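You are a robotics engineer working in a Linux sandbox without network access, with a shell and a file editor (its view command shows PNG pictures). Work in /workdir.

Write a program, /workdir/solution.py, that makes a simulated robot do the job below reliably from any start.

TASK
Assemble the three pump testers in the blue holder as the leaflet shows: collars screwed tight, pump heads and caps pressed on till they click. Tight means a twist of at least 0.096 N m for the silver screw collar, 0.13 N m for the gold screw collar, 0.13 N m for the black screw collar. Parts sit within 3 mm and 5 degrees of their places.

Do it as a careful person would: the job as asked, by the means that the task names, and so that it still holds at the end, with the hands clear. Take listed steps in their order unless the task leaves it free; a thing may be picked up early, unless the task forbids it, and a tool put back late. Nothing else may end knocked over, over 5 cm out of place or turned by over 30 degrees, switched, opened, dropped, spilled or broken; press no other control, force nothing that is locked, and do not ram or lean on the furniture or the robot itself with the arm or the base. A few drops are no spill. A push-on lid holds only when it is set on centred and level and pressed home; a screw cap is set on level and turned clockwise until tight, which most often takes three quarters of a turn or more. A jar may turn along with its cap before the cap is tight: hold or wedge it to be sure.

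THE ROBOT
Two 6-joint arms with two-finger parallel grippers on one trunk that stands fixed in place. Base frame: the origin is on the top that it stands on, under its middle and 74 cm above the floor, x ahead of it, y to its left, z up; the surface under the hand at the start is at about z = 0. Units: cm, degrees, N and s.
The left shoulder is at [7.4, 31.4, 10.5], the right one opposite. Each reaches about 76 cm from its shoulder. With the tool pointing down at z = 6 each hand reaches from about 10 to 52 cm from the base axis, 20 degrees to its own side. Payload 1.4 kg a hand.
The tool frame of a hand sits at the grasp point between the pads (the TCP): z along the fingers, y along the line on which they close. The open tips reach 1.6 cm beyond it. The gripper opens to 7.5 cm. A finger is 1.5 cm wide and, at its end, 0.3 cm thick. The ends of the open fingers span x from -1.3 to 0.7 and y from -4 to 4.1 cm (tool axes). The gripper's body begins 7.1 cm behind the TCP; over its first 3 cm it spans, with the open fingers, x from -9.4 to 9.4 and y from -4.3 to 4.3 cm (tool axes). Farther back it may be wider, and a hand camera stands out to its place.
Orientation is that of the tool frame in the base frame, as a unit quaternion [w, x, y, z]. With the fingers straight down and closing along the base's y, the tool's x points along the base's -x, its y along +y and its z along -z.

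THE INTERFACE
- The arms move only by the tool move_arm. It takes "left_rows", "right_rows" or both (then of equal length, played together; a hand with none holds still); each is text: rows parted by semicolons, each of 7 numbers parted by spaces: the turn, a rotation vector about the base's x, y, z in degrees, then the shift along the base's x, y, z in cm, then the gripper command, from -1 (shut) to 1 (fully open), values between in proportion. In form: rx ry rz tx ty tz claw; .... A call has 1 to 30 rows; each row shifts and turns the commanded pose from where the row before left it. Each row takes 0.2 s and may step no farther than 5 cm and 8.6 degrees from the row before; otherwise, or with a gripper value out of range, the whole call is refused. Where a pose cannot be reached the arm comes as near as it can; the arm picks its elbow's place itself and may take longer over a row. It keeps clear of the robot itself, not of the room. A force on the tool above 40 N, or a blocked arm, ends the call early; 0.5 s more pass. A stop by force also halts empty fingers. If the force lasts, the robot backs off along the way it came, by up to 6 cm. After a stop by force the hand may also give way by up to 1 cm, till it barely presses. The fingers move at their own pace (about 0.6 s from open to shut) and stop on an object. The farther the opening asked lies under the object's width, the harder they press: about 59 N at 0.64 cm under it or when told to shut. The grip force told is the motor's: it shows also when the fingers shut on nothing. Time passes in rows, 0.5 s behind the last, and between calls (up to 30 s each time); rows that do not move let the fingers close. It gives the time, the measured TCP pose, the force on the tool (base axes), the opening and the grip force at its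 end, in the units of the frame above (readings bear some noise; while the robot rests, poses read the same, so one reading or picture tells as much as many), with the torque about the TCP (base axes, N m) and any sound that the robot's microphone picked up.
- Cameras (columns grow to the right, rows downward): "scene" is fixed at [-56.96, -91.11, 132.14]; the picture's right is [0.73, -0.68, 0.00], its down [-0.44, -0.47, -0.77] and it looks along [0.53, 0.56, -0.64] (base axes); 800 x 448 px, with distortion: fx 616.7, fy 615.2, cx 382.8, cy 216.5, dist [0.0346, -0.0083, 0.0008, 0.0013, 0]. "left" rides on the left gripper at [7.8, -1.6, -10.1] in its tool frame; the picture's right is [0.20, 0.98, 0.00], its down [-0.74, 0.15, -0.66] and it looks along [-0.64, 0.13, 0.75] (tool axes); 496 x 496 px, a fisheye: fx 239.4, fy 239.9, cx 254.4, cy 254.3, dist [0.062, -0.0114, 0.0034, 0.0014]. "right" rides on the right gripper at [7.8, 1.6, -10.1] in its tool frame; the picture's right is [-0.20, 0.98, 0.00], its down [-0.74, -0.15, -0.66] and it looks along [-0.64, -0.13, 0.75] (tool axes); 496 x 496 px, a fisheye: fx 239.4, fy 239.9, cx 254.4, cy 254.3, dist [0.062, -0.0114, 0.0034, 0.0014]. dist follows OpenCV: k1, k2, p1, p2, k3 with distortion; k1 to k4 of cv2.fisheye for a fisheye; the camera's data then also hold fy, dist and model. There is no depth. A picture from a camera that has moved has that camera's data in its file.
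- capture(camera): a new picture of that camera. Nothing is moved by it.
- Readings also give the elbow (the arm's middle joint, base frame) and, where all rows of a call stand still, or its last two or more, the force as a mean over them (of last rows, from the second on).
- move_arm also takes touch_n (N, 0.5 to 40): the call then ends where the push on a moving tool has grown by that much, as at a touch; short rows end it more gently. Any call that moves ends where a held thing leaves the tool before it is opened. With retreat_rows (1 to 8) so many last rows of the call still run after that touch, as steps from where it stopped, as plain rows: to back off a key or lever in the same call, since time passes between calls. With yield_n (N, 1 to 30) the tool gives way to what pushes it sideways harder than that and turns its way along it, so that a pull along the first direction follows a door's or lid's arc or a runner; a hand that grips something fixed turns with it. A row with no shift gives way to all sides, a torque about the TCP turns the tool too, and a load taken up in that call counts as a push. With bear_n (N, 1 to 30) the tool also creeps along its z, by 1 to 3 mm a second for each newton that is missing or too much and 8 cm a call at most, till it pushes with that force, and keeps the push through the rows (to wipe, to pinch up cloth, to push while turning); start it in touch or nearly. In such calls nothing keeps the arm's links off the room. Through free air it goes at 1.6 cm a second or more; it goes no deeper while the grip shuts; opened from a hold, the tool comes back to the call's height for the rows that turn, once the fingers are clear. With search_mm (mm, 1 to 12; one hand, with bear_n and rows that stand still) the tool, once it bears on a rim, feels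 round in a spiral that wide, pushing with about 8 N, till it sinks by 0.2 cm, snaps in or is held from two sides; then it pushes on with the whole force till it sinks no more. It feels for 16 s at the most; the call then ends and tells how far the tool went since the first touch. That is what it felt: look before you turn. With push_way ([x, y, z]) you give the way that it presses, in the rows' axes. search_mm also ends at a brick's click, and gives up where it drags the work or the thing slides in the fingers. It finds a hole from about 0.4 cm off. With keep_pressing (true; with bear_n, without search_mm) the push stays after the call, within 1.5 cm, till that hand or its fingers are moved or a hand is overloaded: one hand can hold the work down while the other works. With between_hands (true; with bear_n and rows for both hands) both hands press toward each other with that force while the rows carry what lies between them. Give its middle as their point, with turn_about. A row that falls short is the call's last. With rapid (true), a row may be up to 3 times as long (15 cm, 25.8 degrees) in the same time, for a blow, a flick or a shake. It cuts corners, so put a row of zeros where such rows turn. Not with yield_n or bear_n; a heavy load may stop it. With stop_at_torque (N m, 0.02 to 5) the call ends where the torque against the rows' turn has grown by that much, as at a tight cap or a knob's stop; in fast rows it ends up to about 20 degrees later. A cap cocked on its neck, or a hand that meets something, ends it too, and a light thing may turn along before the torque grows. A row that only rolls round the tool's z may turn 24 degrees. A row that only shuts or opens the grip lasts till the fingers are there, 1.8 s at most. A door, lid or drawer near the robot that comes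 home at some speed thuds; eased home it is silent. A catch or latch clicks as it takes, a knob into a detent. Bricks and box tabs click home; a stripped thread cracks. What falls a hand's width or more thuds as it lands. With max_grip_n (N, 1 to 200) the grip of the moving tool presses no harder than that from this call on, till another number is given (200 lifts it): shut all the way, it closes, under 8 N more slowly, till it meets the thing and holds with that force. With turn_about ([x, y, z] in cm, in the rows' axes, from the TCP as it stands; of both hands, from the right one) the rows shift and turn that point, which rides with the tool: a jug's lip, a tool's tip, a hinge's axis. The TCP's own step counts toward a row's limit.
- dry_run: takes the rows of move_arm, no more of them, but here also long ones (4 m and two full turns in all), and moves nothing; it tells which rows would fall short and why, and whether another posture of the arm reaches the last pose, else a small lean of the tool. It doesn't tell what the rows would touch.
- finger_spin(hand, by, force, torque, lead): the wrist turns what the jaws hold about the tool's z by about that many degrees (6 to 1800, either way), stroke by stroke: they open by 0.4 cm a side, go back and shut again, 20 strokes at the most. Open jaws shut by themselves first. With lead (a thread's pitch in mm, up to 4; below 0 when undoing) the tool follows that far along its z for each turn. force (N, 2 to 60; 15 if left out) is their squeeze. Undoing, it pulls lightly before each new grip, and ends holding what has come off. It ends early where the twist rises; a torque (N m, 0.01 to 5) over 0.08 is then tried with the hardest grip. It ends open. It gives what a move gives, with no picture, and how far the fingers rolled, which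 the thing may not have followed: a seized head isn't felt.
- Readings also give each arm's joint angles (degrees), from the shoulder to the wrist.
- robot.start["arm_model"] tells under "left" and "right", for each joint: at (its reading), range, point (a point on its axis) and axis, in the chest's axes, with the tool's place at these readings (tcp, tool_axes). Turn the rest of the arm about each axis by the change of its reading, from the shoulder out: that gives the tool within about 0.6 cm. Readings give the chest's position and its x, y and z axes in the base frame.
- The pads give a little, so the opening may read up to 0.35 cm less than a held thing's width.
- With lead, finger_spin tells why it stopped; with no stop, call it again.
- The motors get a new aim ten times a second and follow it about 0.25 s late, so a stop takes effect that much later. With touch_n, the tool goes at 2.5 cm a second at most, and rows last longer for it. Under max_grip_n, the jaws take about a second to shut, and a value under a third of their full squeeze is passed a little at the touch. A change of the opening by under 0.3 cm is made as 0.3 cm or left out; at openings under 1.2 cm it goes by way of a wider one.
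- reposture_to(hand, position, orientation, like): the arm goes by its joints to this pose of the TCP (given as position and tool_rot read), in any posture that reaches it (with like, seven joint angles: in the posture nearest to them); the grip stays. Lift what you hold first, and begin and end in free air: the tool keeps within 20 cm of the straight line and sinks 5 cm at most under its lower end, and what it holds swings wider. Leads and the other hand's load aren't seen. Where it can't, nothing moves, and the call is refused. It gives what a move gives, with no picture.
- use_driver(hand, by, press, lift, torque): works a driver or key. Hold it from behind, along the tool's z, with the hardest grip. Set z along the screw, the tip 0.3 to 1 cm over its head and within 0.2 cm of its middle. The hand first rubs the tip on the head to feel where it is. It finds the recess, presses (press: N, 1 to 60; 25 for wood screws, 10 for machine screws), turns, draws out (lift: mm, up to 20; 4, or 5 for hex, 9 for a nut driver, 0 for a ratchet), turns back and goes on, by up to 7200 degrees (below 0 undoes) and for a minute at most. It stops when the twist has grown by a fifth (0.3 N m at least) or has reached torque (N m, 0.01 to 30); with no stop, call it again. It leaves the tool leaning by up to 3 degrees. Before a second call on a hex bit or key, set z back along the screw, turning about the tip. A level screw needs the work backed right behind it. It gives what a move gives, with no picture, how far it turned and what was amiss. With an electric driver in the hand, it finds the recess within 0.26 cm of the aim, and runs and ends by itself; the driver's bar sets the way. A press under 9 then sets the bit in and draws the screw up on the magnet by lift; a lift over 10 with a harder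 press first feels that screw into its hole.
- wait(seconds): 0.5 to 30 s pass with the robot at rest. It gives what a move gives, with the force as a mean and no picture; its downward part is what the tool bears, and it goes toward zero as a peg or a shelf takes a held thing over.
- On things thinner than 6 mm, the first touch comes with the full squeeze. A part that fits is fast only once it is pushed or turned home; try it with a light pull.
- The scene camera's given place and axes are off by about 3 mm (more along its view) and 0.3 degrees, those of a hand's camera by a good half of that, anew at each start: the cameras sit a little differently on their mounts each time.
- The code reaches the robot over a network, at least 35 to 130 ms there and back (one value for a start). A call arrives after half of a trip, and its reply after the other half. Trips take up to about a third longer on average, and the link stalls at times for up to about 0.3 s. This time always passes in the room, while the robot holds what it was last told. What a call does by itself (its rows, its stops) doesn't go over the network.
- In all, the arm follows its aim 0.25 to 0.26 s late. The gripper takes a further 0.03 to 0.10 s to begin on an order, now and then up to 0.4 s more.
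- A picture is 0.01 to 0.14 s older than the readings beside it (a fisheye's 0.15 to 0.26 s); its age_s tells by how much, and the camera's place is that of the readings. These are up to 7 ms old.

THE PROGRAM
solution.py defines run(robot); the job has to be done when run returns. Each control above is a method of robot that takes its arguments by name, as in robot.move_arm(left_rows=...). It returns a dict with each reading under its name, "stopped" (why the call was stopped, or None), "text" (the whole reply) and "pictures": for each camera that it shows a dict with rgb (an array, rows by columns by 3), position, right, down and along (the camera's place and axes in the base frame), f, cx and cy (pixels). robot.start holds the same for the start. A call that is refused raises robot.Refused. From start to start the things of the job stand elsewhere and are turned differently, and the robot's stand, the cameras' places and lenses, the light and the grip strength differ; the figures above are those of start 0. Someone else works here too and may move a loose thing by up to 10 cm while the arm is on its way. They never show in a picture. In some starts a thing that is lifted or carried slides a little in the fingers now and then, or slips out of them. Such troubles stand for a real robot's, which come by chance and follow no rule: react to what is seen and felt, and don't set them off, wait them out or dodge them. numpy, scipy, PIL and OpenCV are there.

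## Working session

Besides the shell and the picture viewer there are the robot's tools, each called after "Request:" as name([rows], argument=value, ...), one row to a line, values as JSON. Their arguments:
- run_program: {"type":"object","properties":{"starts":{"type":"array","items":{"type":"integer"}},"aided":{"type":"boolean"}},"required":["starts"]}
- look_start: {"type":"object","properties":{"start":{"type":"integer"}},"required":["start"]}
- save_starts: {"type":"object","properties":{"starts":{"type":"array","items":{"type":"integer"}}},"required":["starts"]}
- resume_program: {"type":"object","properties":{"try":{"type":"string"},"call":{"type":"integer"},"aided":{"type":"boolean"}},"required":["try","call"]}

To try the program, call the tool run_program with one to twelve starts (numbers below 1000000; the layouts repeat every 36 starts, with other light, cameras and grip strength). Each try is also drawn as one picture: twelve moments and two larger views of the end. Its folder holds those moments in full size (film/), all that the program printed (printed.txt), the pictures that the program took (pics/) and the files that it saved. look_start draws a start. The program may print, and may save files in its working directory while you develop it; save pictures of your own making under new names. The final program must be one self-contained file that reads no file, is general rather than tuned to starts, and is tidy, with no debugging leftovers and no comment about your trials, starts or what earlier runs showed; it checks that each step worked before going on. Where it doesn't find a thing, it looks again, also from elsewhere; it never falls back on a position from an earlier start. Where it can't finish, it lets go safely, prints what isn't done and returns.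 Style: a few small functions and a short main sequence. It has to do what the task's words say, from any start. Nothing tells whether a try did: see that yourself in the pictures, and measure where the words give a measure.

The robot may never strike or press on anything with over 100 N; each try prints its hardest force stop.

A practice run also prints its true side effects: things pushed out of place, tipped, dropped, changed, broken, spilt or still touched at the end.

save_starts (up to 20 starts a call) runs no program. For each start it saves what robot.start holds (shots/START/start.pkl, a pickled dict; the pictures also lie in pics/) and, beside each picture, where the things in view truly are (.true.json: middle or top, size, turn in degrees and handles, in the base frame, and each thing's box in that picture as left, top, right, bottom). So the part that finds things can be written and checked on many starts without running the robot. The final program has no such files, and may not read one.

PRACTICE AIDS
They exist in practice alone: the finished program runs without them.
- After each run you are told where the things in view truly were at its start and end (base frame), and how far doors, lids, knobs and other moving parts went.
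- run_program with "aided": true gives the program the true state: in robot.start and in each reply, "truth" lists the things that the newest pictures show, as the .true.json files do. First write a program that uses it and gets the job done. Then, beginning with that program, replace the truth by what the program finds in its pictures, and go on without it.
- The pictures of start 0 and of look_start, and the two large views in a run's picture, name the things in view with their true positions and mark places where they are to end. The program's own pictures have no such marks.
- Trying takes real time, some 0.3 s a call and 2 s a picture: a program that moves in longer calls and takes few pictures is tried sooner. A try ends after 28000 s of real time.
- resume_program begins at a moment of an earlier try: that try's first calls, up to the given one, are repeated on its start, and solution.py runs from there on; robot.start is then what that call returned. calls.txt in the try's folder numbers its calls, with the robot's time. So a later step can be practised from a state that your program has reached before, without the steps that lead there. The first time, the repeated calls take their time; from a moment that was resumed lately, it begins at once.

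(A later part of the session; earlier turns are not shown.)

```bash
cd /workdir && cat src/c_cell.py src/d_parts.py
```

```text
# ---------------------------------------------------------------- the work station

@dataclass(frozen=True)
class Tester:
    """Sizes of the parts of one tester, and where its pocket and its pump are."""
    bottle: str
    colour: str
    pump: str
    pocket_y: float
    rack_y: float
    width: float
    height: float
    pump_length: float
    neck: float
    collar: float
    head: float
    twist: float


TESTERS = (Tester("serum", "silver", "short", 8.5, 25, 3.0, 8.2, 9.9, 1.8, 2.45, 1.5, 0.096),
           Tester("foundation", "gold", "medium", 0.0, 37, 3.5, 9.2, 10.9, 2.1, 2.75, 1.65, 0.13),
           Tester("cleanser", "black", "long", -8.5, 31, 4.2, 10.6, 12.3, 2.4, 3.05, 1.8, 0.13))

# The holder's frame lies on the table under its middle pocket; the pump rack is bolted beside it.
HOLDER_TOP, POCKET_FLOOR, RACK_X, RACK_TOP = 3.05, 0.6, 6.4, 10.7
HOLDER_FACE = (-4.83, 3.61, -13.02, 13.02)
HOLDER_MARKS = np.vstack([outline(rectangle(*HOLDER_FACE, HOLDER_TOP), (14, 40, 14, 40))] + [
    outline(rectangle(-s, s, t.pocket_y - s, t.pocket_y + s, HOLDER_TOP), [7] * 4, -1)
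    for t in TESTERS for s in [t.width / 2 + 0.04]])
HOLDER_CORNERS = grid(HOLDER_FACE[:2], HOLDER_FACE[2:], (POCKET_FLOOR, HOLDER_TOP))
LEAN = turn(1, 30 * DEG)
LEAFLET = [Solid(vec(7.6, 0, 13.2), vec(0.3, 21, 15.3), 0, LEAN), box((0, -21, 0), (19.3, 21, 0.4)),
           box((9, -13, 0), (17, 13, 14))]
STATION = [box((-4.87, -13, 0), (3.66, 13, HOLDER_TOP)), box((-4.87, -15.3, 0), (3.66, 15.3, 0.3)),
           box((-3.6, -14.9, 0), (2.4, 14.9, 0.8)), box((4.3, 21.4, 9.5), (8.5, 40.6, RACK_TOP)),
           box((4.4, 21.9, 0), (8.4, 22.8, 10)), box((4.4, 39.2, 0), (8.4, 40.1, 10)),
           box((4.1, 19.7, 0), (8.6, 42.3, 0.3)), box((5.6, 20, 0), (7.2, 42, 0.8)),
           Solid(vec(21.1, 23, 13.2), vec(0.3, 21, 15.3), 0, LEAN.T), box((9.3, 2, 0), (28.6, 44, 0.25))]
STATION += [Solid(vec(16.2, y, 10), vec(1.8, 0.3, 10.6), 0, turn(1, 0.26)) for y in (10.4, 35.6)]
IRONING_BOARD = [box((-10, 60.5, 0), (28, 120, 14.5)), box((-4, 76, 0), (30, 88, 29))]
TABLE_PATCHES = (21, 0, 99), (2, 0, 15), (2, 70, 25), (2, -70, 25)  # near edge, middle and half width
PARKED = vec(55, -42, 120, 55, 90, 0) * DEG


class Cell:
    """What the robot knows: its arms, the holder's pose, the leaflet and the parts."""

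    def __init__(self, robot):
        self.robot = robot
        self.arms = [Arm(robot, name) for name in SIDE]
        self.holder, self.leaflet, self.parts, self.views = None, None, [], []
        self.unknown_height = 11  # how high things whose place is not known may stand on the table

    def frame(self, holder=None):
        x, y, yaw = self.holder if holder is None else holder
        return vec(x, y, 0), turn(2, yaw)

    def furniture(self, arm=None):
        """What stands fixed, but for the arm's own column; a leaflet not found yet counts wherever it may be."""
        solids = ROBOT_SOLIDS + [solid.moved(*self.frame()) for solid in STATION + IRONING_BOARD]
        solids += [post(*other.shoulder[:2], 5, 0.5 if other is arm else 14) for other in self.arms]
        leaflets = [self.leaflet] if self.leaflet is not None else [vec(34.5, self.holder[1] - y, 0) for y in (20, 29)]
        return solids + [solid.moved(*self.frame(leaflet)) for leaflet in leaflets for solid in LEAFLET]

    def solids(self, arm, without=()):
        """All that an arm has to keep clear of; the other arm counts as parked."""
        other = self.arms[arm is self.arms[0]]
        centres, radii = arm_balls(other.shoulder, parked(other)[None], vec(-1, 0, -6, 11)[None])
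        balls = [post(*c[:2], r, c[2] + r, c[2] - r) for c, r in zip(centres[0, ::2], radii[::2])]
        unknown = [box((x, y - w, 0), (70, y + w, self.unknown_height)) for x, y, w in TABLE_PATCHES if self.unknown_height]
        return self.furniture(arm) + unknown + self.part_solids([arm.part, *without]) + balls

    def part_solids(self, without=()):
        return [solid for part in self.parts if part.p is not None and part not in without for solid in part.solids()]

    def go(self, arm, p, R):
        """Parks the other arm and takes this one to a pose."""
        self.park(self.arms[arm is self.arms[0]])
        arm.travel(p, R, self.solids(arm))

    def park(self, arm):
        if np.abs(arm.joints() - parked(arm)).max() > 8 * DEG:
            arm.travel(*forward(arm.shoulder, parked(arm)), self.solids(arm))


def parked(arm):
    return PARKED * vec(arm.side, 1, 1, 1, 1, 1)


def top_view(view, image, xs, ys, z):
    """An image as seen from above on the level plane z; rows go with x and columns with y."""
    return sample(image, view.project(np.stack(np.broadcast_arrays(xs[:, None], ys, z), -1)))


def find_holder(cell):
    """Leans the arms back, which lifts them off the table, and looks round for the holder's blue top."""
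    xs, ys = np.arange(10, 50, 0.25), np.arange(-55, 55, 0.25)
    blue = np.zeros((len(xs), len(ys)), np.float32)
    for arm in cell.arms:
        arm.swing(arm.aim - vec(0, 28, 0, 0, 0, 0) * DEG)
    for bearing in (-40, -10, 20):
        for arm in cell.arms:
            arm.swing(vec(bearing * arm.side, -42, 120, 55, 90, 0) * DEG)
            view = arm.look()
            blue = np.maximum(blue, top_view(view, np.float32(blueness(view.rgb) > 0.08), xs, ys, 2.6))
        cover = cv2.blur(blue, (104, 36))
        i, j = np.unravel_index(cv2.GaussianBlur(cover, (0, 0), 3).argmax(), cover.shape)
        if cover[i, j] > 0.6:
            cell.holder = vec(xs[i] + 0.6, ys[j], 0)
            for arm in cell.arms:
                arm.swing(parked(arm))
            return
    raise Trouble("the blue holder is not to be seen")


def in_camera(marks, R, t):
    return (marks - np.array([t, np.zeros(3), np.zeros(3)])) @ R


def nudged(view, x):
    return view.R @ exp(x[:3]), view.t + x[3:]


def fit_blue_patch(cell, view, sigma):
    """Nudges a view's pose till the holder's outline covers the blue patch in the picture."""
    p, R = cell.frame()
    _, labels, stats, middles = cv2.connectedComponentsWithStats(np.uint8(cv2.blur(blueness(view.rgb), (3, 3)) > 0.1))
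    if len(stats) < 2:
        return np.zeros(6)
    best = 1 + np.argmax(stats[1:, 4] / (1 + (norm(middles[1:] - view.project(p + 3 * UP)) / 50) ** 2))
    border = max(cv2.findContours(np.uint8(labels == best), cv2.RETR_EXTERNAL, cv2.CHAIN_APPROX_NONE)[0], key=len)
    rays = view.rays(border[::4, 0])

    def outside(x):
        Rc, t = nudged(view, x)
        corners = unit((HOLDER_CORNERS @ R.T + p - t) @ Rc)
        hull = corners[cv2.convexHull(np.float32(corners[:, :2] / corners[:, 2:]), returnPoints=False)[:, 0]]
        sides = unit(np.cross(hull, np.roll(hull, 1, 0)))
        return 120 * (rays @ (sides.T * np.sign(sides @ corners.mean(0)))).min(1)

    x = np.zeros(6)
    for robust in (20, 5, 1):
        x = solve(outside, x, sigma, np.zeros(6), robust, 5)[0]
    return x


def fit_holder(cell, view, sigma, x=np.zeros(6), reaches=(4, 2.5, 2.5)):
    """Nudges a view's pose onto the edges of the holder's top; gives the nudge and the edge points that fit."""
    p, R = cell.frame()
    marks = HOLDER_MARKS @ R.T + np.array([p, np.zeros(3), np.zeros(3)])
    marks = marks[visible(view, marks[:, 0], cell.part_solids())]
    if len(marks) < 30:
        return x, []
    for reach in reaches:
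        at, normal = edge_normals(view, in_camera(marks, *nudged(view, x)))
        colours = profiles(view.rgb, at, normal, reach)
        top = np.median(colours[:, -8:], 1)
        change = norm(colours - top[:, None])
        offset, strength = steepest((change[:, :-6] - change[:, 6:])[:, 5:-5], reach)
        good = (strength > 4) & (blueness(top) > 0.08)
        edges = np.c_[(marks[:, 0] - p) @ R, at + offset[:, None] * normal, normal][good]
        x = solve(lambda x: edge_misses(view, *nudged(view, x), edges, (p, R)) / 0.4,
                  x, sigma, np.zeros(6), reach / 2.5, 3)[0]
    return x, edges[np.abs(edge_misses(view, *nudged(view, x), edges, (p, R))) < 0.6]


def edge_misses(view, Rc, t, edges, frame):
    """Pixels by which points of a thing miss their edges; rows of `edges` are (point, pixel, normal)."""
    seen = view.lens((edges[:, :3] @ frame[1].T + frame[0] - t) @ Rc)
    return ((seen - edges[:, 3:5]) * edges[:, 5:]).sum(1)


def behind(solids, eye, points):
    """Which points are hidden from an eye by solids."""
    line = points[None] if eye is None else eye + np.linspace(0.1, 0.97, 40)[:, None, None] * (points - eye)
    hidden = np.zeros(len(points), bool)
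    for solid in solids:
        hidden |= (solid.distance(line) < 0.15).any(0)
    return hidden


def past_hand(arm, width, X):
    """Which points (in the frame of the arm's camera) are in the picture and not behind the hand."""
    t, M = arm.camera_mount()
    balls = hand_balls(arm.side, width)[len(BOOM):]
    centres = (balls[:, :3] - t) @ M
    apart = np.arccos(np.clip(unit(X) @ unit(centres).T, -1, 1)) - np.arcsin(balls[:, 3] / norm(centres))
    framed = (unit(X)[..., 2] > 0.45) & (np.abs(unit(X)[..., :2]).max(-1) < 0.815)
    return framed & ((apart > 0.015) | (norm(X)[..., None] < norm(centres) - balls[:, 3])).all(-1)


def visible(view, points, hiding):
    return past_hand(view.arm, view.width, (points - view.t) @ view.R) & ~behind(hiding, view.t, points)


def matching_rays(views):
    """Rows (i, j, ray in view i, ray in view j) for the features that pairs of views share."""
    features, rows = [], [np.zeros((0, 8))]
    for view in views:
        grey = cv2.cvtColor(np.uint8(view.rgb), cv2.COLOR_RGB2GRAY)
        points, looks = cv2.SIFT_create(600, contrastThreshold=0.02).detectAndCompute(grey, None)
        rays = view.rays(np.array([point.pt for point in points]) - 0.25)
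        clear = past_hand(view.arm, view.width, 60 * rays)
        features.append((rays[clear], unit(looks[clear])))
    for i, j in combinations(range(len(views)), 2):
        unlike = 1 - features[i][1] @ features[j][1].T
        best, second = np.partition(unlike, 1, 1)[:, :2].T
        a, b = features[i][0], features[j][0][unlike.argmin(1)]
        u, v = a @ views[i].R.T, b @ views[j].R.T
        good = (best < 0.56 * second) & (np.abs(skew(u, v, views[i].t - views[j].t)) < 1.5 * DEG) & ((u * v).sum(1) > 0.7)
        if good.sum() >= 4:
            rows.append(np.c_[np.tile([i, j], (len(a), 1)), a, b][good][:40])
    return np.vstack(rows)


def skew(u, v, baseline):
    """The angle by which rays from two eyes miss each other."""
    a, b = np.cross(unit(baseline), u), np.cross(unit(baseline), v)
    return (a * v).sum(1) / np.sqrt((a * a + b * b).sum(1) + 1e-9)


def calibrate(cell, matches=np.zeros((0, 8))):
    """Fits both arms' calibrations and the holder's pose to its edges and to matching features."""
    motors = np.array([view.motors for view in cell.views])
    i, j = matches[:, :2].T.astype(int)

    def cameras(x):
        Rc, t = np.zeros((len(motors), 3, 3)), np.zeros((len(motors), 3))
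        for arm, calibration in zip(cell.arms, x[3:].reshape(2, -1)):
            own = np.array([view.arm is arm for view in cell.views])
            Rc[own], t[own] = arm.camera(motors[own], calibration)
        return Rc, t

    def misses(x):
        Rc, t = cameras(x)
        u, v = (np.einsum("nij,nj->ni", Rc[k], ray) for k, ray in ((i, matches[:, 2:5]), (j, matches[:, 5:])))
        return np.concatenate([skew(u, v, t[i] - t[j]) / (0.3 * DEG)] + [
            edge_misses(view, Rc[k], t[k], view.edges[::3], cell.frame(x[:3])) / 1.2
            for k, view in enumerate(cell.views) if len(view.edges)])

    x = np.r_[cell.holder, cell.arms[0].calibration, cell.arms[1].calibration]
    sigma = np.r_[2, 2, 0.3 * DEG, CALIBRATION_SIGMA, CALIBRATION_SIGMA]
    for robust in (30, 4, 1):
        x = solve(misses, x, sigma, np.r_[x[:2], 0, CALIBRATION_MEAN, CALIBRATION_MEAN], robust, 2)[0]
    cell.holder = x[:3]
    for arm, calibration in zip(cell.arms, x[3:].reshape(2, -1)):
        arm.calibration = calibration
    for view, Rc, t in zip(cell.views, *cameras(x)):
        view.R, view.t = Rc, t


def sight_holder(cell, view):
    """Finds the holder's edges in a picture taken from a pose that may be well off."""
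    sigma = np.repeat([3 * DEG, 1.2], 3)
    fits = [fit_holder(cell, view, sigma, x, (8, 5, 3, 2.5, 2.5))[1] for x in (np.zeros(6), fit_blue_patch(cell, view, sigma))]
    edges = max(fits, key=len)
    view.edges = edges if len(edges) >= 120 else []
    return len(view.edges) > 0


def viewpoints(cell, arm, margin, useful):
    """Free tool poses at random for which `useful` holds, with the poses of the camera there."""
    r, bearing, z, yaw, tilt = RANDOM.uniform((14, -1.75, 13, -1.7, -0.1), (60, 1.75, 36, 1.7, 1.2), (40000, 5)).T
    p = np.c_[r * np.cos(bearing), r * np.sin(bearing), z] + arm.shoulder * vec(1, 1, 0)
    R = attitude(bearing + yaw, tilt)
    t, M = arm.camera_mount()
    poses = p, R, R @ M, p + R @ t
    kept = np.flatnonzero(arm.slack(inverse(arm.shoulder, p, R)) > 3 * DEG)
    kept = kept[useful(poses[2][kept], poses[3][kept])][:1200]
    kept = kept[arm.room(p[kept], R[kept], arm.hand(), cell.solids(arm)) > margin]
    return [values[kept] for values in poses]


def calibrate_arm(cell, arm, wanted=6):
    """Looks at the holder from postures as unlike each other as can be."""
    centre, axes = cell.frame()
    corners = HOLDER_CORNERS[1::2] @ axes.T + centre

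    def shows_holder(Rc, t):
        rays = unit((corners - t[:, None]) @ Rc)
        return ((rays[..., 2] > 0.58) & (rays[..., 1] < -0.13)).all(1) & (t[:, 2] > 0.5 * norm(t - centre))

    p, R, _, t = viewpoints(cell, arm, 3.4, shows_holder)
    distance = norm(t - centre)
    q = inverse(arm.shoulder, p, R) * vec(1, 1, 1, 1, 1, 0.6)
    novelty, seen = np.full(len(q), 1.5), 0
    for _ in range(2 * wanted if len(q) else 0):
        i = np.argmax(novelty - 0.03 * distance)
        novelty = np.minimum(novelty, norm(q - q[i]))
        cell.go(arm, p[i], R[i])
        cell.views.append(arm.look())
        if sight_holder(cell, cell.views[-1]):
            seen += 1
            calibrate(cell)
        if seen == wanted:
            break
    if seen < 3:
        raise Trouble(f"the {arm.name} camera cannot make out the holder")


def table_points(cell, arm):
    """Points all over the arm's half of the table."""
    points = grid(np.arange(2, 52, 3.0), cell.holder[1] + np.arange(-57, 56, 3.0), [1.0])
    return points[points[:, 1] * arm.side > -4]


def sight(arm, Rc, t, points):
    """How well points show (0 to 1) from poses of an arm's camera, if only its hand is in the way."""
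    X = (points - t[:, None]) @ Rc
    rays = unit(X)
    clear = (rays[..., 1] < -0.12) & (rays[..., 2] > 0.52) & (np.abs(rays[..., :2]).max(-1) < 0.8)
    return clear * np.clip((t[:, None, 2] / norm(X) - 0.35) * 3, 0, 1) * np.clip((62 - norm(X)) / 25, 0, 1)


def survey(cell, arm, points, views):
    """Adds to the views till they show the points well from two sides, as far as the arm can."""
    fixed = cell.furniture() + cell.part_solids()
    points = points[~behind(fixed, None, points)]
    p, R, Rc, t = viewpoints(cell, arm, 2.6, lambda Rc, t: sight(arm, Rc, t, points[::9]).sum(1) > 0.5)
    quality = sight(arm, Rc, t, points)
    for _ in range(8 if len(p) else 0):
        need = np.full(len(points), 2.2)
        for view in views:
            need -= sight(view.arm, view.R[None], view.t[None], points)[0] * ~behind(fixed, view.t, points)
        apart = np.min([norm(t - view.t) for view in views], 0, initial=10) / 10
        gain = np.minimum(quality, np.maximum(need, 0)) @ np.maximum(need, 0) * apart
        i = np.argmax(gain)
        if gain[i] < 0.015 * len(points):
            break
        quality[i] = 0
        cell.go(arm, p[i], R[i])
        views.append(arm.look())


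# ---------------------------------------------------------------- the parts

KINDS = ("bottle", "pump", "collar", "head", "cap")
NECK_HEIGHT, FLANGE = 1.5, 0.15


def circle(radius, z):
    """Points round a level circle, with its directions there."""
    R = turn(2, np.linspace(0, 2 * np.pi, int(8 * radius) + 8, endpoint=False))
    return np.stack([radius * R[..., 0] + z * UP, R[..., 1]], 1)


@dataclass(eq=False)
class Part:
    """A part with its pose: z runs up its axis from its seat, x points to its label or nozzle."""
    kind: str
    tester: Tester
    p: np.ndarray = None
    R: np.ndarray = None
    sureness: float = 0.0  # how sure it is which way the labels or the open end face
    last_seen: np.ndarray = None
    fell: bool = False
    engaged: bool = False  # it is on its thread and must not be lifted
    done: bool = False

    def __str__(self):
        return f"{self.tester.bottle} {self.kind}"

    def sections(self):
        """Rows (radius, bottom, top) up the axis; a bottle's first is square."""
        t = self.tester
        return {"bottle": [(t.width / 2, 0, t.height - NECK_HEIGHT), (t.neck / 2, t.height - NECK_HEIGHT, t.height)],
                "pump": [(0.15, 2.7 - t.pump_length, -2), (0.5, -2, 0), (t.neck / 2 - 0.05, 0, FLANGE),
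                         (0.57, FLANGE, 1.5), (0.25, 1.5, 2.7)],
                "collar": [(t.collar / 2 + 0.15, 0, 0.5), (t.collar / 2, 0.5, 1.8)],
                "head": [(t.head / 2, 0, 1.6)],
                "cap": [(t.collar / 2 + 0.22, 0, 5)]}[self.kind]

    def rings(self):
        """Rows (radius, height) of the circles that show on it besides its sections' rims."""
        t, r = self.tester, self.sections()[0][0]
        return {"bottle": [(t.neck / 2 - 0.33, t.height)], "collar": [(0.66, 1.8)],
                "cap": [(r, 0.95), (r - 0.27, 5)]}.get(self.kind, [])

    @property
    def middle(self):
        return self.p + self.R[:, 2] * (self.sections()[0][1] + self.sections()[-1][2]) / 2

    @property
    def on_table(self):
        return self.middle[2] < (self.tester.height / 2 + 0.3 if self.kind == "bottle" else 3)

    def covers(self, points, margin):
        """Which points (in its own frame) lie within it, or less than a margin outside."""
        inside = np.zeros(points.shape[:-1], bool)
        for k, (r, foot, top) in enumerate(self.sections()):
            out = np.abs(points[..., :2]).max(-1) if (self.kind, k) == ("bottle", 0) else norm(points[..., :2])
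            inside |= (out < r + margin) & (points[..., 2] > foot - margin) & (points[..., 2] < top + margin)
        return inside

    def marks(self, eye):
        """Points on the edges that it shows to an eye, and the directions of these edges."""
        eye = (eye - self.p) @ self.R
        rows = [circle(r, z) for r, z in self.rings()]
        for k, (r, foot, top) in enumerate(self.sections()):
            heights = np.linspace(foot, top, int(2 * (top - foot)) + 3)[1:-1]
            if (self.kind, k) == ("bottle", 0):
                rows += [outline(rectangle(-r, r, -r, r, z), [6] * 4)[:, :2] for z in (foot, top)]
                sides = grid((0.05 - r, r - 0.05), (0.05 - r, r - 0.05))
            else:
                rows += [circle(r, foot), circle(r, top)]
                a = np.arctan2(eye[1], eye[0]) + vec(-1, 1) * np.arccos(min(r / norm(eye[:2]), 1))
                sides = r * np.c_[np.cos(a), np.sin(a)]
            rows.append([((*side, z), UP) for side in sides for z in heights])
        points, ways = np.vstack(rows).transpose(1, 0, 2)
        rays = points + np.geomspace(0.1, 9, 14)[:, None, None] * unit(eye - points)
        shown = ~self.covers(rays, -0.02).any(0)
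        return points[shown] @ self.R.T + self.p, ways[shown] @ self.R.T

    def patches(self, eye):
        """Its paints, each with points that show this paint to an eye."""
        t, r = self.tester, self.sections()[0][0]
        rings = {"bottle": [(t.bottle, 0.6 * r, 1), (t.bottle, 0.4 * r, t.height - 1.2)],
                 "pump": [(t.colour, 0.3, 0.8), ("silver", 0.3, -1)],
                 "collar": [(t.colour, 0.65 * r, 0.6), (t.colour, 0.8 * r, 1.6)],
                 "head": [(t.colour, 0.45 * r, 0.6), (t.colour, 0.45 * r, 1.4)],
                 "cap": [(t.colour, r, 0.45), ("silver", 0.6 * r, 2.7)]}[self.kind]
        for paint, radius, z in rings:
            ring = circle(radius, 0)[:, 0] @ self.R.T
            facing = ring[np.argsort(ring @ (self.p - eye))[:7]] if radius == r else ring
            yield paint, self.p + self.R[:, 2] * z + facing

    def stances(self, upset):
        """The ways in which it may rest on the table: as it was laid out, or after a fall."""
        lying = list(turn(2, np.arange(0, 360, 20) * DEG) @ turn(1, np.pi / 2))
        standing = list(turn(2, np.arange(0, 90, 15) * DEG)) if self.kind == "bottle" else [np.eye(3)]
        if not upset:
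            return lying if self.kind == "cap" else standing
        return lying + {"bottle": standing, "pump": []}.get(self.kind, standing + [turn(0, np.pi)])

    def resting(self, spot, R):
        """A copy that rests with its middle over a spot on the table."""
        sections = np.array(self.sections())
        foot, top = sections[0, 1], sections[-1, 2]
        height = (top - foot) / 2 if abs(R[2, 2]) > 0.5 else sections[:, 0].max()
        return Part(self.kind, self.tester, vec(*spot[:2], height) - R[:, 2] * (foot + top) / 2, R)

    def go(self, other):
        self.p, self.R = other.p, other.R

    def lost(self, why, fell=False):
        """Forgets its pose; gives the trouble to raise."""
        self.last_seen, self.fell, self.sureness, self.p = self.middle, fell, 0.0, None
        return Trouble(f"the {self} {why}")

    def placed(self, p, R):
        """A copy, taken from one frame into another."""
        return Part(self.kind, self.tester, p + R @ self.p, R @ self.R)

    def moved(self, motion):
        """A copy, shifted and turned about its middle."""
        R = exp(motion[3:])
        return Part(self.kind, self.tester, self.middle + motion[:3] + R @ (self.p - self.middle), R @ self.R)

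    def solids(self):
        solids = [post(0, 0, r, top, foot) for r, foot, top in self.sections()]
        if self.kind == "bottle":
            solids[0] = Solid(solids[0].centre, solids[0].half + solids[0].radius * vec(1, 1, 0))
        return [solid.moved(self.p, self.R) for solid in solids]

    def balls(self):
        """Balls (x, y, z, radius) that cover it."""
        wide = 1.3 if self.kind == "bottle" else 1
        return np.array([(*self.p + self.R[:, 2] * z, r * wide) for r, foot, top in self.sections()
                         for z in np.linspace(foot + 0.6 * r, top - 0.3 * r, int((top - foot) / 1.2) + 1)])

    def grasps(self):
        """Rows (height, width, twist) of the places where fingers can hold it; the first serves for seating it."""
        t, wide = self.tester, 2 * self.sections()[0][0]
        return {"bottle": [(t.height - 3.2, wide, 0), (t.height - 0.8, t.neck, 0)], "pump": [(1.35, 1.14, 0)],
                "collar": [(1.55, t.collar, 0)], "head": [(1.1, wide, 0)],
                "cap": [(3.6, wide, 0), (2, wide, 0), (2.5, 5, np.pi / 2)]}[self.kind]

    def seated(self, cell):
        """A copy at its place in the finished tester."""
        t = self.tester
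        mouth = POCKET_FLOOR + t.height
        z = {"bottle": POCKET_FLOOR, "pump": mouth, "collar": mouth - 1.3, "head": mouth + 1.8, "cap": mouth - 0.9}[self.kind]
        p, R = cell.frame()
        return Part(self.kind, t, p + R @ vec(0, t.pocket_y, z), R)

    def gates(self):
        """Rows (height above its seat, play) of the edges on which it may catch on its way down."""
        return {"bottle": [(HOLDER_TOP - POCKET_FLOOR, 0.16)], "pump": [(self.tester.pump_length - 2.7, 0.5), (2, 0.16)],
                "collar": [(2.7, 0.4), (1.4, 0.16)], "head": [(0.85, 0.16)], "cap": [(4.3, 0.45), (1.4, 0.16)]}[self.kind]

    @property
    def rise(self):
        """How far above this place it is clear of what holds it."""
        seated = {"bottle": 5, "pump": self.tester.pump_length - 1.2, "collar": 5.3, "head": 2.4, "cap": 5.8}[self.kind]
        return 4 if self.on_table and self.kind != "bottle" else seated

    def racked(self, cell):
        """A copy of a pump at its place in the rack."""
        p, R = cell.frame()
        return Part(self.kind, self.tester, p + R @ vec(RACK_X, self.tester.rack_y, RACK_TOP), R)
```

```bash
cd /workdir && cat src/e_sight.py src/f_plan.py; cat tr.py
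```

```text
# ---------------------------------------------------------------- seeing the parts

# Shades (see below) of the bottles, of the metal and plastic parts and of the holder, less those of the wood.
PAINTS = {"serum": (-0.8, -1.05, -1.6), "foundation": (-0.2, 0.5, -0.15), "cleanser": (-0.3, -1.4, 0.8),
          "silver": (-0.15, -0.7, -0.17), "gold": (-0.45, 1.5, 0.63), "black": (-1.2, -0.75, -0.22),
          "wood": (-0.1, 0, 0), "blue": (-0.7, -2.9, -0.2)}
PAINT_SPREAD = vec(0.4, 0.4, 0.22)
MOTIONS = np.eye(6)


def shades(rgb):
    """Brightness, redness over blueness, and greenness, on a logarithmic scale."""
    return np.log(rgb + 8) @ np.float32([[1, 9, -7], [1, 0, 14], [1, -9, -7]]) / 3


def edge_field(view):
    """How sharply an edge stands out at each pixel, as a vector at twice the edge's angle."""
    if view.field is None:
        image = cv2.GaussianBlur(shades(view.rgb) * np.float32([1, 0.4, 0.3]), (0, 0), 0.7)
        gx, gy = (cv2.Scharr(image, cv2.CV_32F, *order) / 32 for order in ((1, 0), (0, 1)))
        energy = cv2.GaussianBlur((gx * gx + gy * gy).sum(2), (0, 0), 2.5) + 0.025 ** 2
        view.field = np.dstack([(gy * gy - gx * gx).sum(2), -2 * (gx * gy).sum(2)]) / energy[..., None]
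    return view.field


def wood_shade(view):
    if view.wood is None:
        seen = shades(view.rgb[10:300:5, ::5]).reshape(-1, 3)
        wooden = seen[(seen[:, 1] > 0.9) & (seen[:, 0] > 3.8)]
        view.wood = np.median(wooden, 0) if len(wooden) > 60 else vec(4.9, 1.3, 0.2)
    return view.wood


def edge_fit(part, view, motions, hiding=()):
    """How well the part's edges agree with a picture after each small motion (shift, turn)."""
    points, ways = part.marks(view.t)
    shown = visible(view, points, hiding)
    if shown.sum() < 8:
        return np.zeros(len(motions))
    points, ways = points[shown], ways[shown]
    way = unit(view.project(points + 0.01 * ways) - view.project(points))
    doubled = np.c_[way[:, 0] ** 2 - way[:, 1] ** 2, 2 * way[:, 0] * way[:, 1]]
    moved = (points - part.middle) @ exp(motions[:, 3:]).transpose(0, 2, 1) + part.middle + motions[:, None, :3]
    fits = np.tanh(0.6 * (sample(edge_field(view), view.project(moved)) * doubled).sum(-1))
    return fits.sum(1) / max(len(points), len(shown) / 2)


def fit(part, view, ranges, steps, hiding=()):
    """The part moved, by up to the given motions either way, to where it fits a picture best; and how well."""
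    ranges = np.array(ranges)
    for _ in range(3):
        motions = grid(*[np.linspace(-1, 1, n) for n in steps]) @ ranges
        scores = edge_fit(part, view, motions, hiding)
        part = part.moved(motions[scores.argmax()])
        ranges, steps = ranges * 1.5 / (np.array(steps)[:, None] - 1), [5] * len(steps)
    return part, scores.max()


def paint_share(view, paint, points):
    seen = shades(sample(view.rgb, view.project(points))) - wood_shade(view)
    likeness = 1 / (1 + norm((seen[:, None] - list(PAINTS.values())) / PAINT_SPREAD) ** 2) ** 2
    return np.mean(likeness[:, list(PAINTS).index(paint)] / likeness.sum(1))


def paint_fit(part, view):
    """How well a picture shows the part's own colours at its place, and wood beside it (0 to 1)."""
    own = np.prod([paint_share(view, *patch) ** 0.5 for patch in part.patches(view.t)])
    ring = circle(part.sections()[0][0] + 1.2, 0)[:, 0] + part.middle * vec(1, 1, 0)
    return own * (0.65 + 0.35 * paint_share(view, "wood", ring[np.argsort(norm(ring - view.t))[:len(ring) // 2]]))


def label_evidence(bottle, view, hiding):
    """How much a picture speaks for the labels, with their red strips, being on the bottle's x faces."""
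    r, evidence = bottle.tester.width / 2, 0.0
    strips = grid(bottle.tester.height - 4.6 + vec(-0.4, 0, 0.4, 1.3), np.linspace(0.7 - r, r - 0.7, 7), [r])[:, ::-1]
    for k, R in enumerate(bottle.R @ turn(2, np.arange(4) * np.pi / 2)):
        points = strips @ R.T + bottle.p
        facing = unit(view.t - points[10]) @ R[:, 0]
        if facing > 0.2 and visible(view, points, hiding).mean() > 0.8:
            red, green, _ = np.log(sample(view.rgb, view.project(points)) + 8).T
            redness = np.median((red - green).reshape(4, 7), 1)
            evidence += (-1) ** k * facing * np.clip((redness[:3].max() - redness[3] - 0.2) / 0.15, -1, 2)
    return evidence


def band_evidence(cap, view, hiding):
    """How much a picture speaks for the band round the cap's open end being where its pose has it."""
    ring = circle(cap.sections()[0][0], 0)[:, 0] @ cap.R.T
    facing = ring[np.argsort(ring @ (cap.p - view.t))[:7]]
    points = cap.p + facing + vec(0.55, 1.5, 3.5, 4.45)[:, None, None] * cap.R[:, 2]
    if visible(view, points.reshape(-1, 3), hiding).mean() < 0.9:
        return 0.0
    steps = np.minimum(norm(np.diff(shades(sample(view.rgb, view.project(points))), axis=0)), 0.8).mean(1)
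    return 8 * (steps[0] - steps[2]) * norm(np.cross(unit(view.t - cap.middle), cap.R[:, 2])) ** 4


def orient(cell, part, views):
    """Settles which faces of a bottle bear the labels, or which end of a cap is open."""
    test = {"bottle": label_evidence, "cap": band_evidence}.get(part.kind)
    hiding, evidence = cell.furniture() + cell.part_solids([part]), min(part.sureness, 1.5)
    for view in best_views(views, part.middle, hiding, 8) if test else ():
        seen, score = fit(part, view, 0.6 * MOTIONS[:2], (9, 9), hiding)
        evidence += test(seen, view, hiding) * np.clip(3 * score, 0, 1) * 25 / norm(view.t - part.p)
    if evidence < 0:
        part.go(part.moved(np.r_[0, 0, 0, part.R[:, 2] * np.pi / 2 if part.kind == "bottle" else part.R[:, 0] * np.pi]))
    part.sureness = abs(evidence)


def oddness(views, xs, ys):
    """A map of how unlike bare wood the table looks in all pictures that show it."""
    points = np.stack(np.broadcast_arrays(xs[:, None], ys, 0.9), -1)
    total, weight = np.zeros((2, len(xs), len(ys)))
    for view in views:
        seen = shades(sample(cv2.GaussianBlur(view.rgb, (0, 0), 0.8), view.project(points)))
        wooden = np.float32(norm((seen - wood_shade(view)) / vec(0.55, 0.6, 0.3)) < 1)[..., None]
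        around = cv2.blur(seen * wooden, (31, 31)) / (cv2.blur(wooden, (31, 31))[..., None] + 1e-6)
        quality = sight(view.arm, view.R[None], view.t[None], points.reshape(-1, 3)).reshape(total.shape)
        total += quality * np.log(cv2.blur(np.minimum(norm(seen - around), 0.6), (3, 3)) + 0.02)
        weight += quality
    return np.float32(np.exp(total / (weight + 1e-9)) * (weight > 0.05))


def table_map(cell, views):
    xs, ys = np.arange(2, 56, 0.25), cell.holder[1] + np.arange(-58, 57, 0.25)
    return oddness(views, xs, ys), grid(xs, ys, [0.3]).reshape(len(xs), len(ys), 3)


def find_leaflet(cell):
    """Fits the leaflet's foot to where the bare wood ends."""
    odd, points = table_map(cell, cell.views)
    poses = grid(np.arange(2, 20, 0.4), np.arange(-30, -17, 0.5), np.arange(-10, 10, 1) * DEG) + cell.holder
    width = np.arange(-20.8, 21, 1.3)

    def level(xs, ys):
        at = grid(xs, ys, [0]) @ turn(2, -poses[:, 2]) + poses[:, None] * vec(1, 1, 0)
        return np.minimum(sample(odd, 4 * (at - points[0, 0])[..., 1::-1]), 0.3).mean(1)

    cell.leaflet = poses[np.argmax(2 * level((-0.7, 1), width) - level([-2.3], width) - 0.15 * level((0, 2), (-22.5, 22.5)))]


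def odd_spots(cell, views, known):
    """Places on the table where something lies that is none of the known solids."""
    odd, points = table_map(cell, views)
    taken = np.min([solid.distance(points) for solid in known], 0) < 0.9
    odd[taken] = 0.05
    blobs = cv2.GaussianBlur(odd, (0, 0), 2) + cv2.GaussianBlur(odd, (0, 0), 5) - 1.5 * cv2.GaussianBlur(odd, (0, 0), 11)
    peaks = (blobs == maximum_filter(blobs, 15)) & (blobs > 0.1) & ~taken
    return points[peaks][np.argsort(-blobs[peaks])][:45]


def best_views(views, point, hiding, count=5):
    worth = [sight(view.arm, view.R[None], view.t[None], point[None])[0, 0] / norm(view.t - point) for view in views]
    ranked = (views[i] for i in np.argsort(worth)[::-1] if worth[i] > 0)
    return list(islice((view for view in ranked if not behind(hiding, view.t, point[None])[0]), count))


def weigh(part, views, reach):
    """The part shifted to where it fits several pictures best, each with some slack; and how well."""
    offsets = np.arange(-reach, reach + 0.01, 0.25)
    motions = grid(offsets, offsets) @ MOTIONS[:2]
    slack = 0.25 * norm(motions[:, None] - motions) ** 2
    fits = np.array([edge_fit(part, view, motions) - slack for view in views])
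    weights = [1 / norm(view.t - part.p) for view in views]
    scores = np.average(fits.max(2), 0, weights)
    best = scores.argmax()
    paints = [paint_fit(part.moved(motions[i]), view) for i, view in zip(fits[:, best].argmax(1), views)]
    return part.moved(motions[best]), (scores[best] + 0.45 * np.average(paints, 0, weights)) * (1 - 0.3 / len(views))


def recognise(part, spot, views, stances):
    """The best pose for a part near a spot on the table, and its score."""
    guesses = [part.resting(spot, R) for R in stances]
    if np.mean([paint_share(view, *list(guesses[0].patches(view.t))[1]) for view in views]) < 0.12:
        return None, 0.0
    best = max((weigh(guess, views[:3], 1.5) for guess in guesses), key=lambda found: found[1])[0]
    turns = (-10, -5, 0, 5, 10) if part.kind == "bottle" or abs(best.R[2, 2]) < 0.5 else (0,)
    return max((weigh(best.moved(MOTIONS[5] * a * DEG), views, 1) for a in turns), key=lambda found: found[1])


def find_parts(cell, parts, views, upset=False):
    """Gives poses to those parts that the pictures show on the table."""
    known, found, places = cell.furniture() + cell.part_solids(parts), [], []
    for spot in odd_spots(cell, views, known):
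        near = best_views(views, spot + UP, known)
        found += [(*recognise(part, spot, near, part.stances(upset)), part) for part in parts if near]
    found = [entry for entry in found if entry[1] > 0.25 and not behind(known, None, entry[0].middle[None])[0]]
    for guess, score, part in sorted(found, key=lambda entry: -entry[1]):
        place = next((place for place in places if norm(guess.middle - next(iter(place.values()))[0].middle) < 3), None)
        if place is None:
            places.append(place := {})
        place.setdefault(part, (guess, score))
    scores = np.array([[place.get(part, (None, 0))[1] for place in places] for part in parts])
    for i, j in zip(*linear_sum_assignment(scores, maximize=True)):
        if scores[i, j] > 0.36:
            parts[i].go(places[j][parts[i]][0])
            orient(cell, parts[i], views)


# ---------------------------------------------------------------- planning grasps

SPINS = np.arange(0, 360, 15) * DEG
PITCHES = np.arange(-125, 126, 5) * DEG
BEST_PITCH = {"bottle": 15, "pump": 30, "collar": 15, "head": 15, "cap": 55}
PLAY = 1.2  # how much wider than a part the fingers open


@dataclass
class Move:
    """One carry: the arm, its hold on the part where it lies, and the part's next place."""
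    arm: Arm
    grasp: tuple
    pitch: float
    spin: float
    goal: Part
    score: float


def tool_pose(part, grasp, spin, pitch):
    """The tool's pose when it holds a part."""
    R = part.R @ attitude(spin, pitch) @ turn(2, grasp[2])
    return part.p + part.R[:, 2] * grasp[0] - R @ GRIP, R


def hold_room(cell, arm, part, p, R, width, rise, more=()):
    """How safe tool poses on a part are (0 to 1), from its place up to a height above it."""
    rises = 0, rise / 2, rise
    stack = [other for other in cell.parts if other.tester is part.tester and (
        other.kind == part.kind or other.p is not None and norm((other.p - part.p)[:2]) < 1)]
    hand, solids = hand_balls(arm.side, width + PLAY), cell.solids(arm, stack) + list(more)
    hand = hand[hand[:, 3] > 0.46] if part.kind == "pump" else hand
    slack = np.min([arm.slack(inverse(arm.shoulder, p + UP * z, R)) for z in (-0.5, *rises)], 0)
    score = np.minimum(0.3 + slack / (9 * DEG), 1) * (slack > 0)
    for z in rises:
        left = score > 0
        score[left] = np.minimum(score[left], (arm.room(p[left] + UP * z, R[left], hand, solids) + 0.25) / 1.65)
    return np.maximum(score, 0)


def hold_scores(cell, part, more=()):
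    """How good each hold (arm, grasp, spin, pitch) on a part is, for taking it from its place or setting it there."""
    spin, pitch = grid(SPINS, PITCHES).T
    best = BEST_PITCH[part.kind] * DEG
    scores = np.zeros((2, len(part.grasps()), len(spin)))
    for (a, arm), (g, grasp) in product(enumerate(cell.arms), enumerate(part.grasps())):
        p, R = tool_pose(part, grasp, spin, pitch)
        fits = (np.abs(R[:, 2, 1]) < 0.3) & (R[:, 2, 2] < 0.05) & (part.on_table or g == 0)
        fits &= np.cos(4 * spin) > 0.99 if (part.kind, g) == ("bottle", 0) else True
        fits &= np.abs(np.sin(pitch)) > 0.999 if grasp[2] else True
        fits &= np.abs(pitch - 20 * DEG) < 16 * DEG if part.kind == "collar" and not part.on_table else True
        if part.on_table:
            liking = (0.7 - 0.3 * R[:, 2, 2]) * (1 - np.abs(R[:, 2, 1])) * (1 - 0.15 * g)
        else:
            liking = np.maximum(1 - 0.7 * np.abs(pitch - best), 0.6 - 0.4 * np.abs(pitch + best))
        if fits.any():
            room = hold_room(cell, arm, part, p[fits], R[fits], grasp[1], part.rise, more)
            scores[a, g, fits] = room * np.maximum(liking[fits], 0)
    return scores.reshape(2, -1, len(SPINS), len(PITCHES))


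def best_move(cell, here, there, goal):
    """The move with the best hold that suits two places. A standing round part may arrive spun any way."""
    apart = np.subtract.outer(SPINS, SPINS)[..., None]
    alike = np.cos(2 * apart) > 0.99 if goal.kind == "bottle" else np.ones(apart.shape)
    here, there = here[:, :, :, None], there[:, :, None]
    both = (0.8 * np.minimum(here, there) + 0.2 * here * there) * alike
    arm, grasp, spin, _, pitch = np.unravel_index(both.argmax(), both.shape)
    return Move(cell.arms[arm], goal.grasps()[grasp], PITCHES[pitch], SPINS[spin], goal, both.max())


def free_spots(cell, part, count=45):
    """Copies of a part that rest on the bare table, well away from all else."""
    spots = RANDOM.uniform((16, cell.holder[1] - 45, 1), (40, cell.holder[1] + 45, 1), (60 * count, 3))
    room = np.min([solid.distance(spots) for solid in cell.furniture() + cell.part_solids([part])], 0)
    nearest = max([np.eye(3), turn(1, np.pi / 2), turn(1, np.pi)], key=lambda R: -abs(R[2, 2] - part.R[2, 2]))
    stances = [nearest, nearest, np.eye(3)] + [turn(1, np.pi / 2)] * int(part.R[2, 2] < -0.5)
    spots = spots[np.argsort(-np.minimum(room, 7.5), kind="stable")][:count]
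    return [part.resting(spot, turn(2, RANDOM.uniform(0, 2 * np.pi)) @ stances[k % len(stances)])
            for k, spot in enumerate(spots)]


def direct_move(cell, part):
    seat = part.seated(cell)
    return best_move(cell, hold_scores(cell, part), hold_scores(cell, seat), seat)


def relay_move(cell, part, more=()):
    """The best move to a spot on the table from which the part is easier to seat."""
    seat, moves = part.seated(cell), []
    here, there = hold_scores(cell, part), hold_scores(cell, seat)
    for spot in free_spots(cell, part):
        at = hold_scores(cell, spot, more)
        moves.append(best_move(cell, here, at, spot))
        onward = best_move(cell, at, there, seat).score + 0.05 * at.max()
        moves[-1].score = 0.5 * min(moves[-1].score, onward) + 0.1 * moves[-1].score * onward
    return max(moves, key=lambda move: move.score)


def choose(cell, parts):
    """Of the parts of one step, the one that is best taken next, and its move."""
    options = [(part, direct_move(cell, part)) for part in parts]
    if max(move.score for _, move in options) < 0.42:
        options += [(part, relay_move(cell, part)) for part in parts if part.kind != "pump"]
    part, move = max(options, key=lambda option: option[1].score)
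    if move.score <= 0:
        raise Trouble(f"no way to take hold of the {part}")
    return part, move


def hemmed_in(cell):
    """A small part that is better moved out of its corner before the testers stand in the way, and that move."""
    testers = [solid for part in cell.parts for solid in part.seated(cell).solids()]
    for part in cell.parts:
        if part.kind != "bottle" and part.p is not None and part.on_table:
            later = hold_scores(cell, part, testers).max()
            if later < 0.4 and hold_scores(cell, part).max() > later + 0.12:
                return part, relay_move(cell, part, testers)
    return None


def placing(cell, arm, goal):
    """The best way for the arm to bring the part that it holds to a goal: its score, and the goal spun to suit."""
    spun = goal.R @ turn(2, SPINS[::12] if goal.kind == "bottle" else SPINS)
    R = spun @ arm.held.R.T
    p = goal.p - R @ arm.held.p
    way = np.nan_to_num(norm(inverse(arm.shoulder, p, R) - arm.joints()))
    scores = hold_room(cell, arm, goal, p, R, arm.width, goal.rise) * (1 - 0.04 * way) * (1 - np.abs(R[:, 2, 1]))
    return scores.max(), Part(goal.kind, goal.tester, goal.p, spun[scores.argmax()])
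"""dev tracing of core"""
import sys,time,pickle,copy,traceback,io
import numpy as np, core, dv, aid
from core import *
np.set_printoptions(linewidth=200,suppress=True,precision=2)
G=dict(cell=None,robot=None,shots=[],out=None)
def P(*a):
    r=G['robot']
    if G['out'] is None: G['out']=open('trace.txt','w')
    print(f'[{r.n} {r.clock:.0f}]',*a,file=G['out'],flush=True)
def B(*a):
    P(*a); print(f'[{G["robot"].n} {G["robot"].clock:.0f}]',*a,flush=True)
def caller(k=2): return sys._getframe(k).f_code.co_name
def off():
    T=G['robot'].truth; c=G['cell']
    if 'off' not in G and 'short dip tube pump' in T and c.leaflet is not None: G['off']=aid.true_holder(T)-c.holder*vec(1,1,0)
    return G.get('off',np.zeros(3))
def terr(part,R=None):
    x=G['robot'].truth.get(aid.name(part))
    if not x or part.p is None: return ''
    d=np.array(x['centre'])-off()-part.middle
    s=f'T-B {d}'
    if R is not None: s+=f' (along {d@unit(np.cross(UP,R[:,1])):.2f} across {d@R[:,1]:.2f})'
    return s+f' tilt {x["tilt"]}/{np.degrees(np.arccos(np.clip(part.R[2,2],-1,1))):.0f}'+(' OLD' if x['n']<G['robot'].n-1 else '')
def wrap(owner,name,after=None,before=None):
    if 'db' in sys.modules: return
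    f=getattr(owner,name)
    def g(*a,**k):
        c=caller()
        if before: before(c,*a,**k)
        r=f(*a,**k)
        if after: after(c,r,*a,**k)
        return r
    setattr(owner,name,g)
def light(cell):
    c=copy.copy(cell); c.views=[]; b=io.BytesIO(); dv.P(b).dump(c); return b.getvalue()
def a_look(c,v,arm):
    v.n=G['robot'].n
    G['shots'].append(dict(n=v.n,caller=c,cell=light(G['cell']),arm=arm.name,view={k:x for k,x in v.__dict__.items() if k not in('rgb','arm')},truth=copy.deepcopy(G['robot'].truth),off=off(),part=G.get('part')))
    P('look',c,arm.name)
wrap(Arm,'look',a_look)
FIT=core.fit
def a_fit(c,r,part,view,ranges,steps,hiding=()):
    if c in('orient',) or not hasattr(view,'n'): return
    R=view.arm.pose()[1]; d=r[0].middle-part.middle
    P(f'  fit {c} {part} score {r[1]:.2f} paint {paint_fit(r[0],view):.2f} moved {d} rot {log(r[0].R@part.R.T)/DEG}',terr(r[0],R))
wrap(core,'fit',a_fit)
wrap(core,'orient',lambda c,r,cell,part,views:part.kind in('bottle','cap') and P(f'  orient {part} {part.sureness:.1f}'))
wrap(Arm,'settle',lambda c,r,arm,p,R,*a:P(f'   settle {c} {p} miss {arm.miss(p,R)[:3]} rot {arm.miss(p,R)[3:]/DEG} lines {G.pop("lines",0)} bias {arm.bias/DEG}'))
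def a_line(c,r,arm,p,R,pace=0,force=0,**k):
    if c=='settle': G['lines']=G.get('lines',0)+1
    else: P(f'   line {c} {p} f {force} miss {arm.miss(p,R)[:3]} rot {arm.miss(p,R)[3:]/DEG} F {arm.force} w {arm.width}',arm.reply.get('heard',''))
wrap(Arm,'line',a_line)
wrap(Arm,'push',lambda c,r,arm,p,R,force:P(f'   push {c} f {force} at {arm.pose()[0]} miss {arm.miss(p,R)[:3]} rot {arm.miss(p,R)[3:]/DEG} F {arm.force} w {arm.width}',arm.reply.get('heard','')))
wrap(Arm,'travel',lambda c,r,arm,p,R,s:P(f'   travel {arm.name} {p} miss {arm.miss(p,R)[:3]} q {arm.motors/DEG}'))
wrap(Arm,'grip',lambda c,r,arm,*a:P(f'   grip {c} {a} w {arm.width} f {arm.reply[arm.name+"_finger_force"]}'))
def a_orbit(c,r,arm,axis,p,R,a,b,force=0,**o):
    T=turn(2,b); m=arm.miss(axis+T@(p-axis),T@R)
    P(f'    orbit {b/DEG:.0f} lag {(arm.aim-arm.motors-arm.bias)[5]*10:.2f} Mz {arm.moment[2]:.2f} miss {m[:3]} rot {m[3:]/DEG} F {arm.force} w {arm.width}')
wrap(Arm,'orbit',a_orbit)
def a_seen(c,r,cell,view,part):
    e=core.fit_holder(cell,view,np.repeat([0.3*DEG,0.2],3))[1]
    R=view.arm.pose()[1]; L=np.array([unit(np.cross(UP,R[:,1])),R[:,1],UP]); extra=''
    if part.kind!='bottle' and c=='feel_in':
        b=[x for x in cell.parts if x.kind=='bottle' and x.tester is part.tester][0]; b=b.placed(r.p-part.p,np.eye(3))
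        f,sc=FIT(b,view,[sideways(0.4*L[0]),sideways(0.4*L[1])],(9,9),cell.furniture()+[s for x in cell.parts if x.tester is part.tester and x.kind==part.kind for s in x.solids()])
        extra=f'bottlefit {L@(f.p-b.p)} {sc:.2f}'
    P(f'  as_seen {c} shift {L@(r.p-part.p)} edges {len(e)}',extra)
wrap(core,'as_seen',a_seen)
def b_pick(c,cell,part,m):
    G['part']=cell.parts.index(part); G['hops']=0; G['t']=G['robot'].clock
    n=G['robot'].n; dv.save(dict(cell=light(cell),n=n,truth=G['robot'].truth,off=off()),f'ck_{n}.pkl'); save()
    P(f'PICK {part} {m.arm.name} at {part.middle} grasp {part.grasps().index(m.grasp)} pitch {m.pitch/DEG:.0f} spin {m.spin/DEG:.0f} score {m.score:.2f}','RELAY '+str(m.goal.middle) if m.goal.on_table else '',terr(part))
wrap(core,'pick',before=b_pick)
def a_peck(c,r,arm,goal,gate):
    G['hops']+=not r; R=arm.pose()[1]; d=arm.part.p-goal.p
    P(f'  PECK {goal} gate {gate:.2f} -> {d[2]-gate:.2f} {r} off along {d@unit(np.cross(UP,R[:,1])):.2f} across {d@R[:,1]:.2f}')
wrap(core,'peck',a_peck)
wrap(core,'measure_hold',lambda c,r,cell,arm,part,b:P(f'  HOLD {part} held {arm.held.p}',terr(part,arm.pose()[1])))
wrap(core,'check_hold',lambda c,r,*a:r and P('  SLID'))
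def a_seat(c,r,cell,arm,part):
    P(f'DONE {part} hops {G["hops"]} time {G["robot"].clock-G["t"]:.0f}',terr(part))
    G.setdefault('sum',[]).append(f'{part.tester.bottle[0]}{part.kind[:2]}{G["hops"]}')
wrap(core,'seat',a_seat)
wrap(core,'search',before=lambda c,cell,part:P('SEARCH',part),after=lambda c,r,cell,part:P('FOUND',part,part.middle,terr(part)))
def a_explore(c,r,cell):
    P('holder',cell.holder,'off',off(),'leaflet',cell.leaflet,len(cell.views))
    for p in cell.parts: P('  ',p,None if p.p is None else p.middle,terr(p),'%.1f'%p.sureness)
wrap(core,'explore',a_explore)
wrap(Cell,'__init__',lambda c,r,cell,robot:G.update(cell=cell))
class Abort(Exception): pass
def cprint(*a):
    B(*a); G['troubles']=G.get('troubles',0)+a[0].startswith('Trying')
    if G['troubles']>G.get('most',6) or G['robot'].clock>2600: raise Abort
if 'db' not in sys.modules: core.print=cprint
def save(): pickle.dump(G['shots'],open('shots.pkl','wb'))
def guard(f):
    def run(robot):
        robot=G['robot']=dv.Spy(robot); robot.say=P; t=time.process_time()
        try: f(robot)
        except Abort: B('DEV ABORT')
        except Exception: traceback.print_exc(file=sys.stdout)
        finally: dv.dump(robot); save(); B(*G.get('sum',[]),'cpu %.0f'%(time.process_time()-t))
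    return run
def unlight(b,robot=None):
    class U(pickle.Unpickler):
        def persistent_load(s,i): return robot
    return U(io.BytesIO(b)).load()
def resume(path,robot):
    d=dv.load(path); robot.n=d['n']; robot.truth=d['truth']; G['off']=d['off']; G['cell']=unlight(d['cell'],robot); return G['cell']
```

```bash
cd /workdir && ls -t | head -30; ls runs/026_start8; cat k6.py; ls -t *.py | head -8; cat solution.py
```

```text
k6.py
solution.py
runs
k5.py
k4.py
o1.txt
k3.py
__pycache__
core.py
k2.py
tr.py
k1.py
src_old3
z10.py
z9.py
v
cells
z8.py
z7.py
z6.py
j5.py
src_old2
j4.py
j3.py
j2.py
j1.py
z5.pkl
z5.py
db.py
z4.py
calls.txt
exp.pkl
film
film.png
pics
printed.txt
solution.py
from core import *
import pickle,re,collections
np.set_printoptions(precision=1,suppress=True,linewidth=200)
o=pickle.load(open('runs/026_start8/exp.pkl','rb'))
q=np.array([x[0] for x in o]); c=np.array([x[1] for x in o]); bad=np.array(['every row' not in x[2] and 'another posture' not in x[2] for x in o])
for lo in np.arange(-1,3.5,0.5): m=(c>=lo)&(c<lo+.5); print(lo,m.sum(),bad[m].sum())
sh=vec(0,0,10.5); hand=hand_balls(1,3)
C,rad=arm_balls(sh,q,hand); limbs=sum(map(len,LIMBS.values()))
feat={}
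col=post(0,0,5,14); feat['col']=(col.distance(C[:,limbs:])-rad[limbs:]).min(1)
for name,idx in (('upper',slice(0,4)),('fore',slice(4,8))):
    for n2,j in (('wrist',slice(8,12)),('boom',slice(12,16)),('finger',slice(16,16+2*len(FINGER))),('palm',slice(16+2*len(FINGER),None))):
        feat[name+n2]=(norm(C[:,j,None]-C[:,None,idx])-rad[j,None]-rad[idx]).min((1,2))
for n2,j in (('wrist',slice(8,12)),('boom',slice(12,16)),('finger',slice(16,16+2*len(FINGER))),('palm',slice(16+2*len(FINGER),None))): feat['col'+n2]=(col.distance(C[:,j])-rad[j]).min(1)
for k,f in feat.items():
    print(k,'ok pct',np.percentile(f[~bad],[0,2,10,50]),'bad pct',np.percentile(f[bad],[10,50,90,100]))
m=bad&(c>0.8)
p,R=forward(sh,q)
print(' '.join(feat))
for i in np.flatnonzero(m)[:28]: print(np.array([f[i] for f in feat.values()]),q[i,1:]/DEG)
k6.py
solution.py
k5.py
k4.py
k3.py
core.py
k2.py
tr.py
import sys;sys.path.insert(0,'/workdir')
import core,tr
run=tr.guard(core.run)
```

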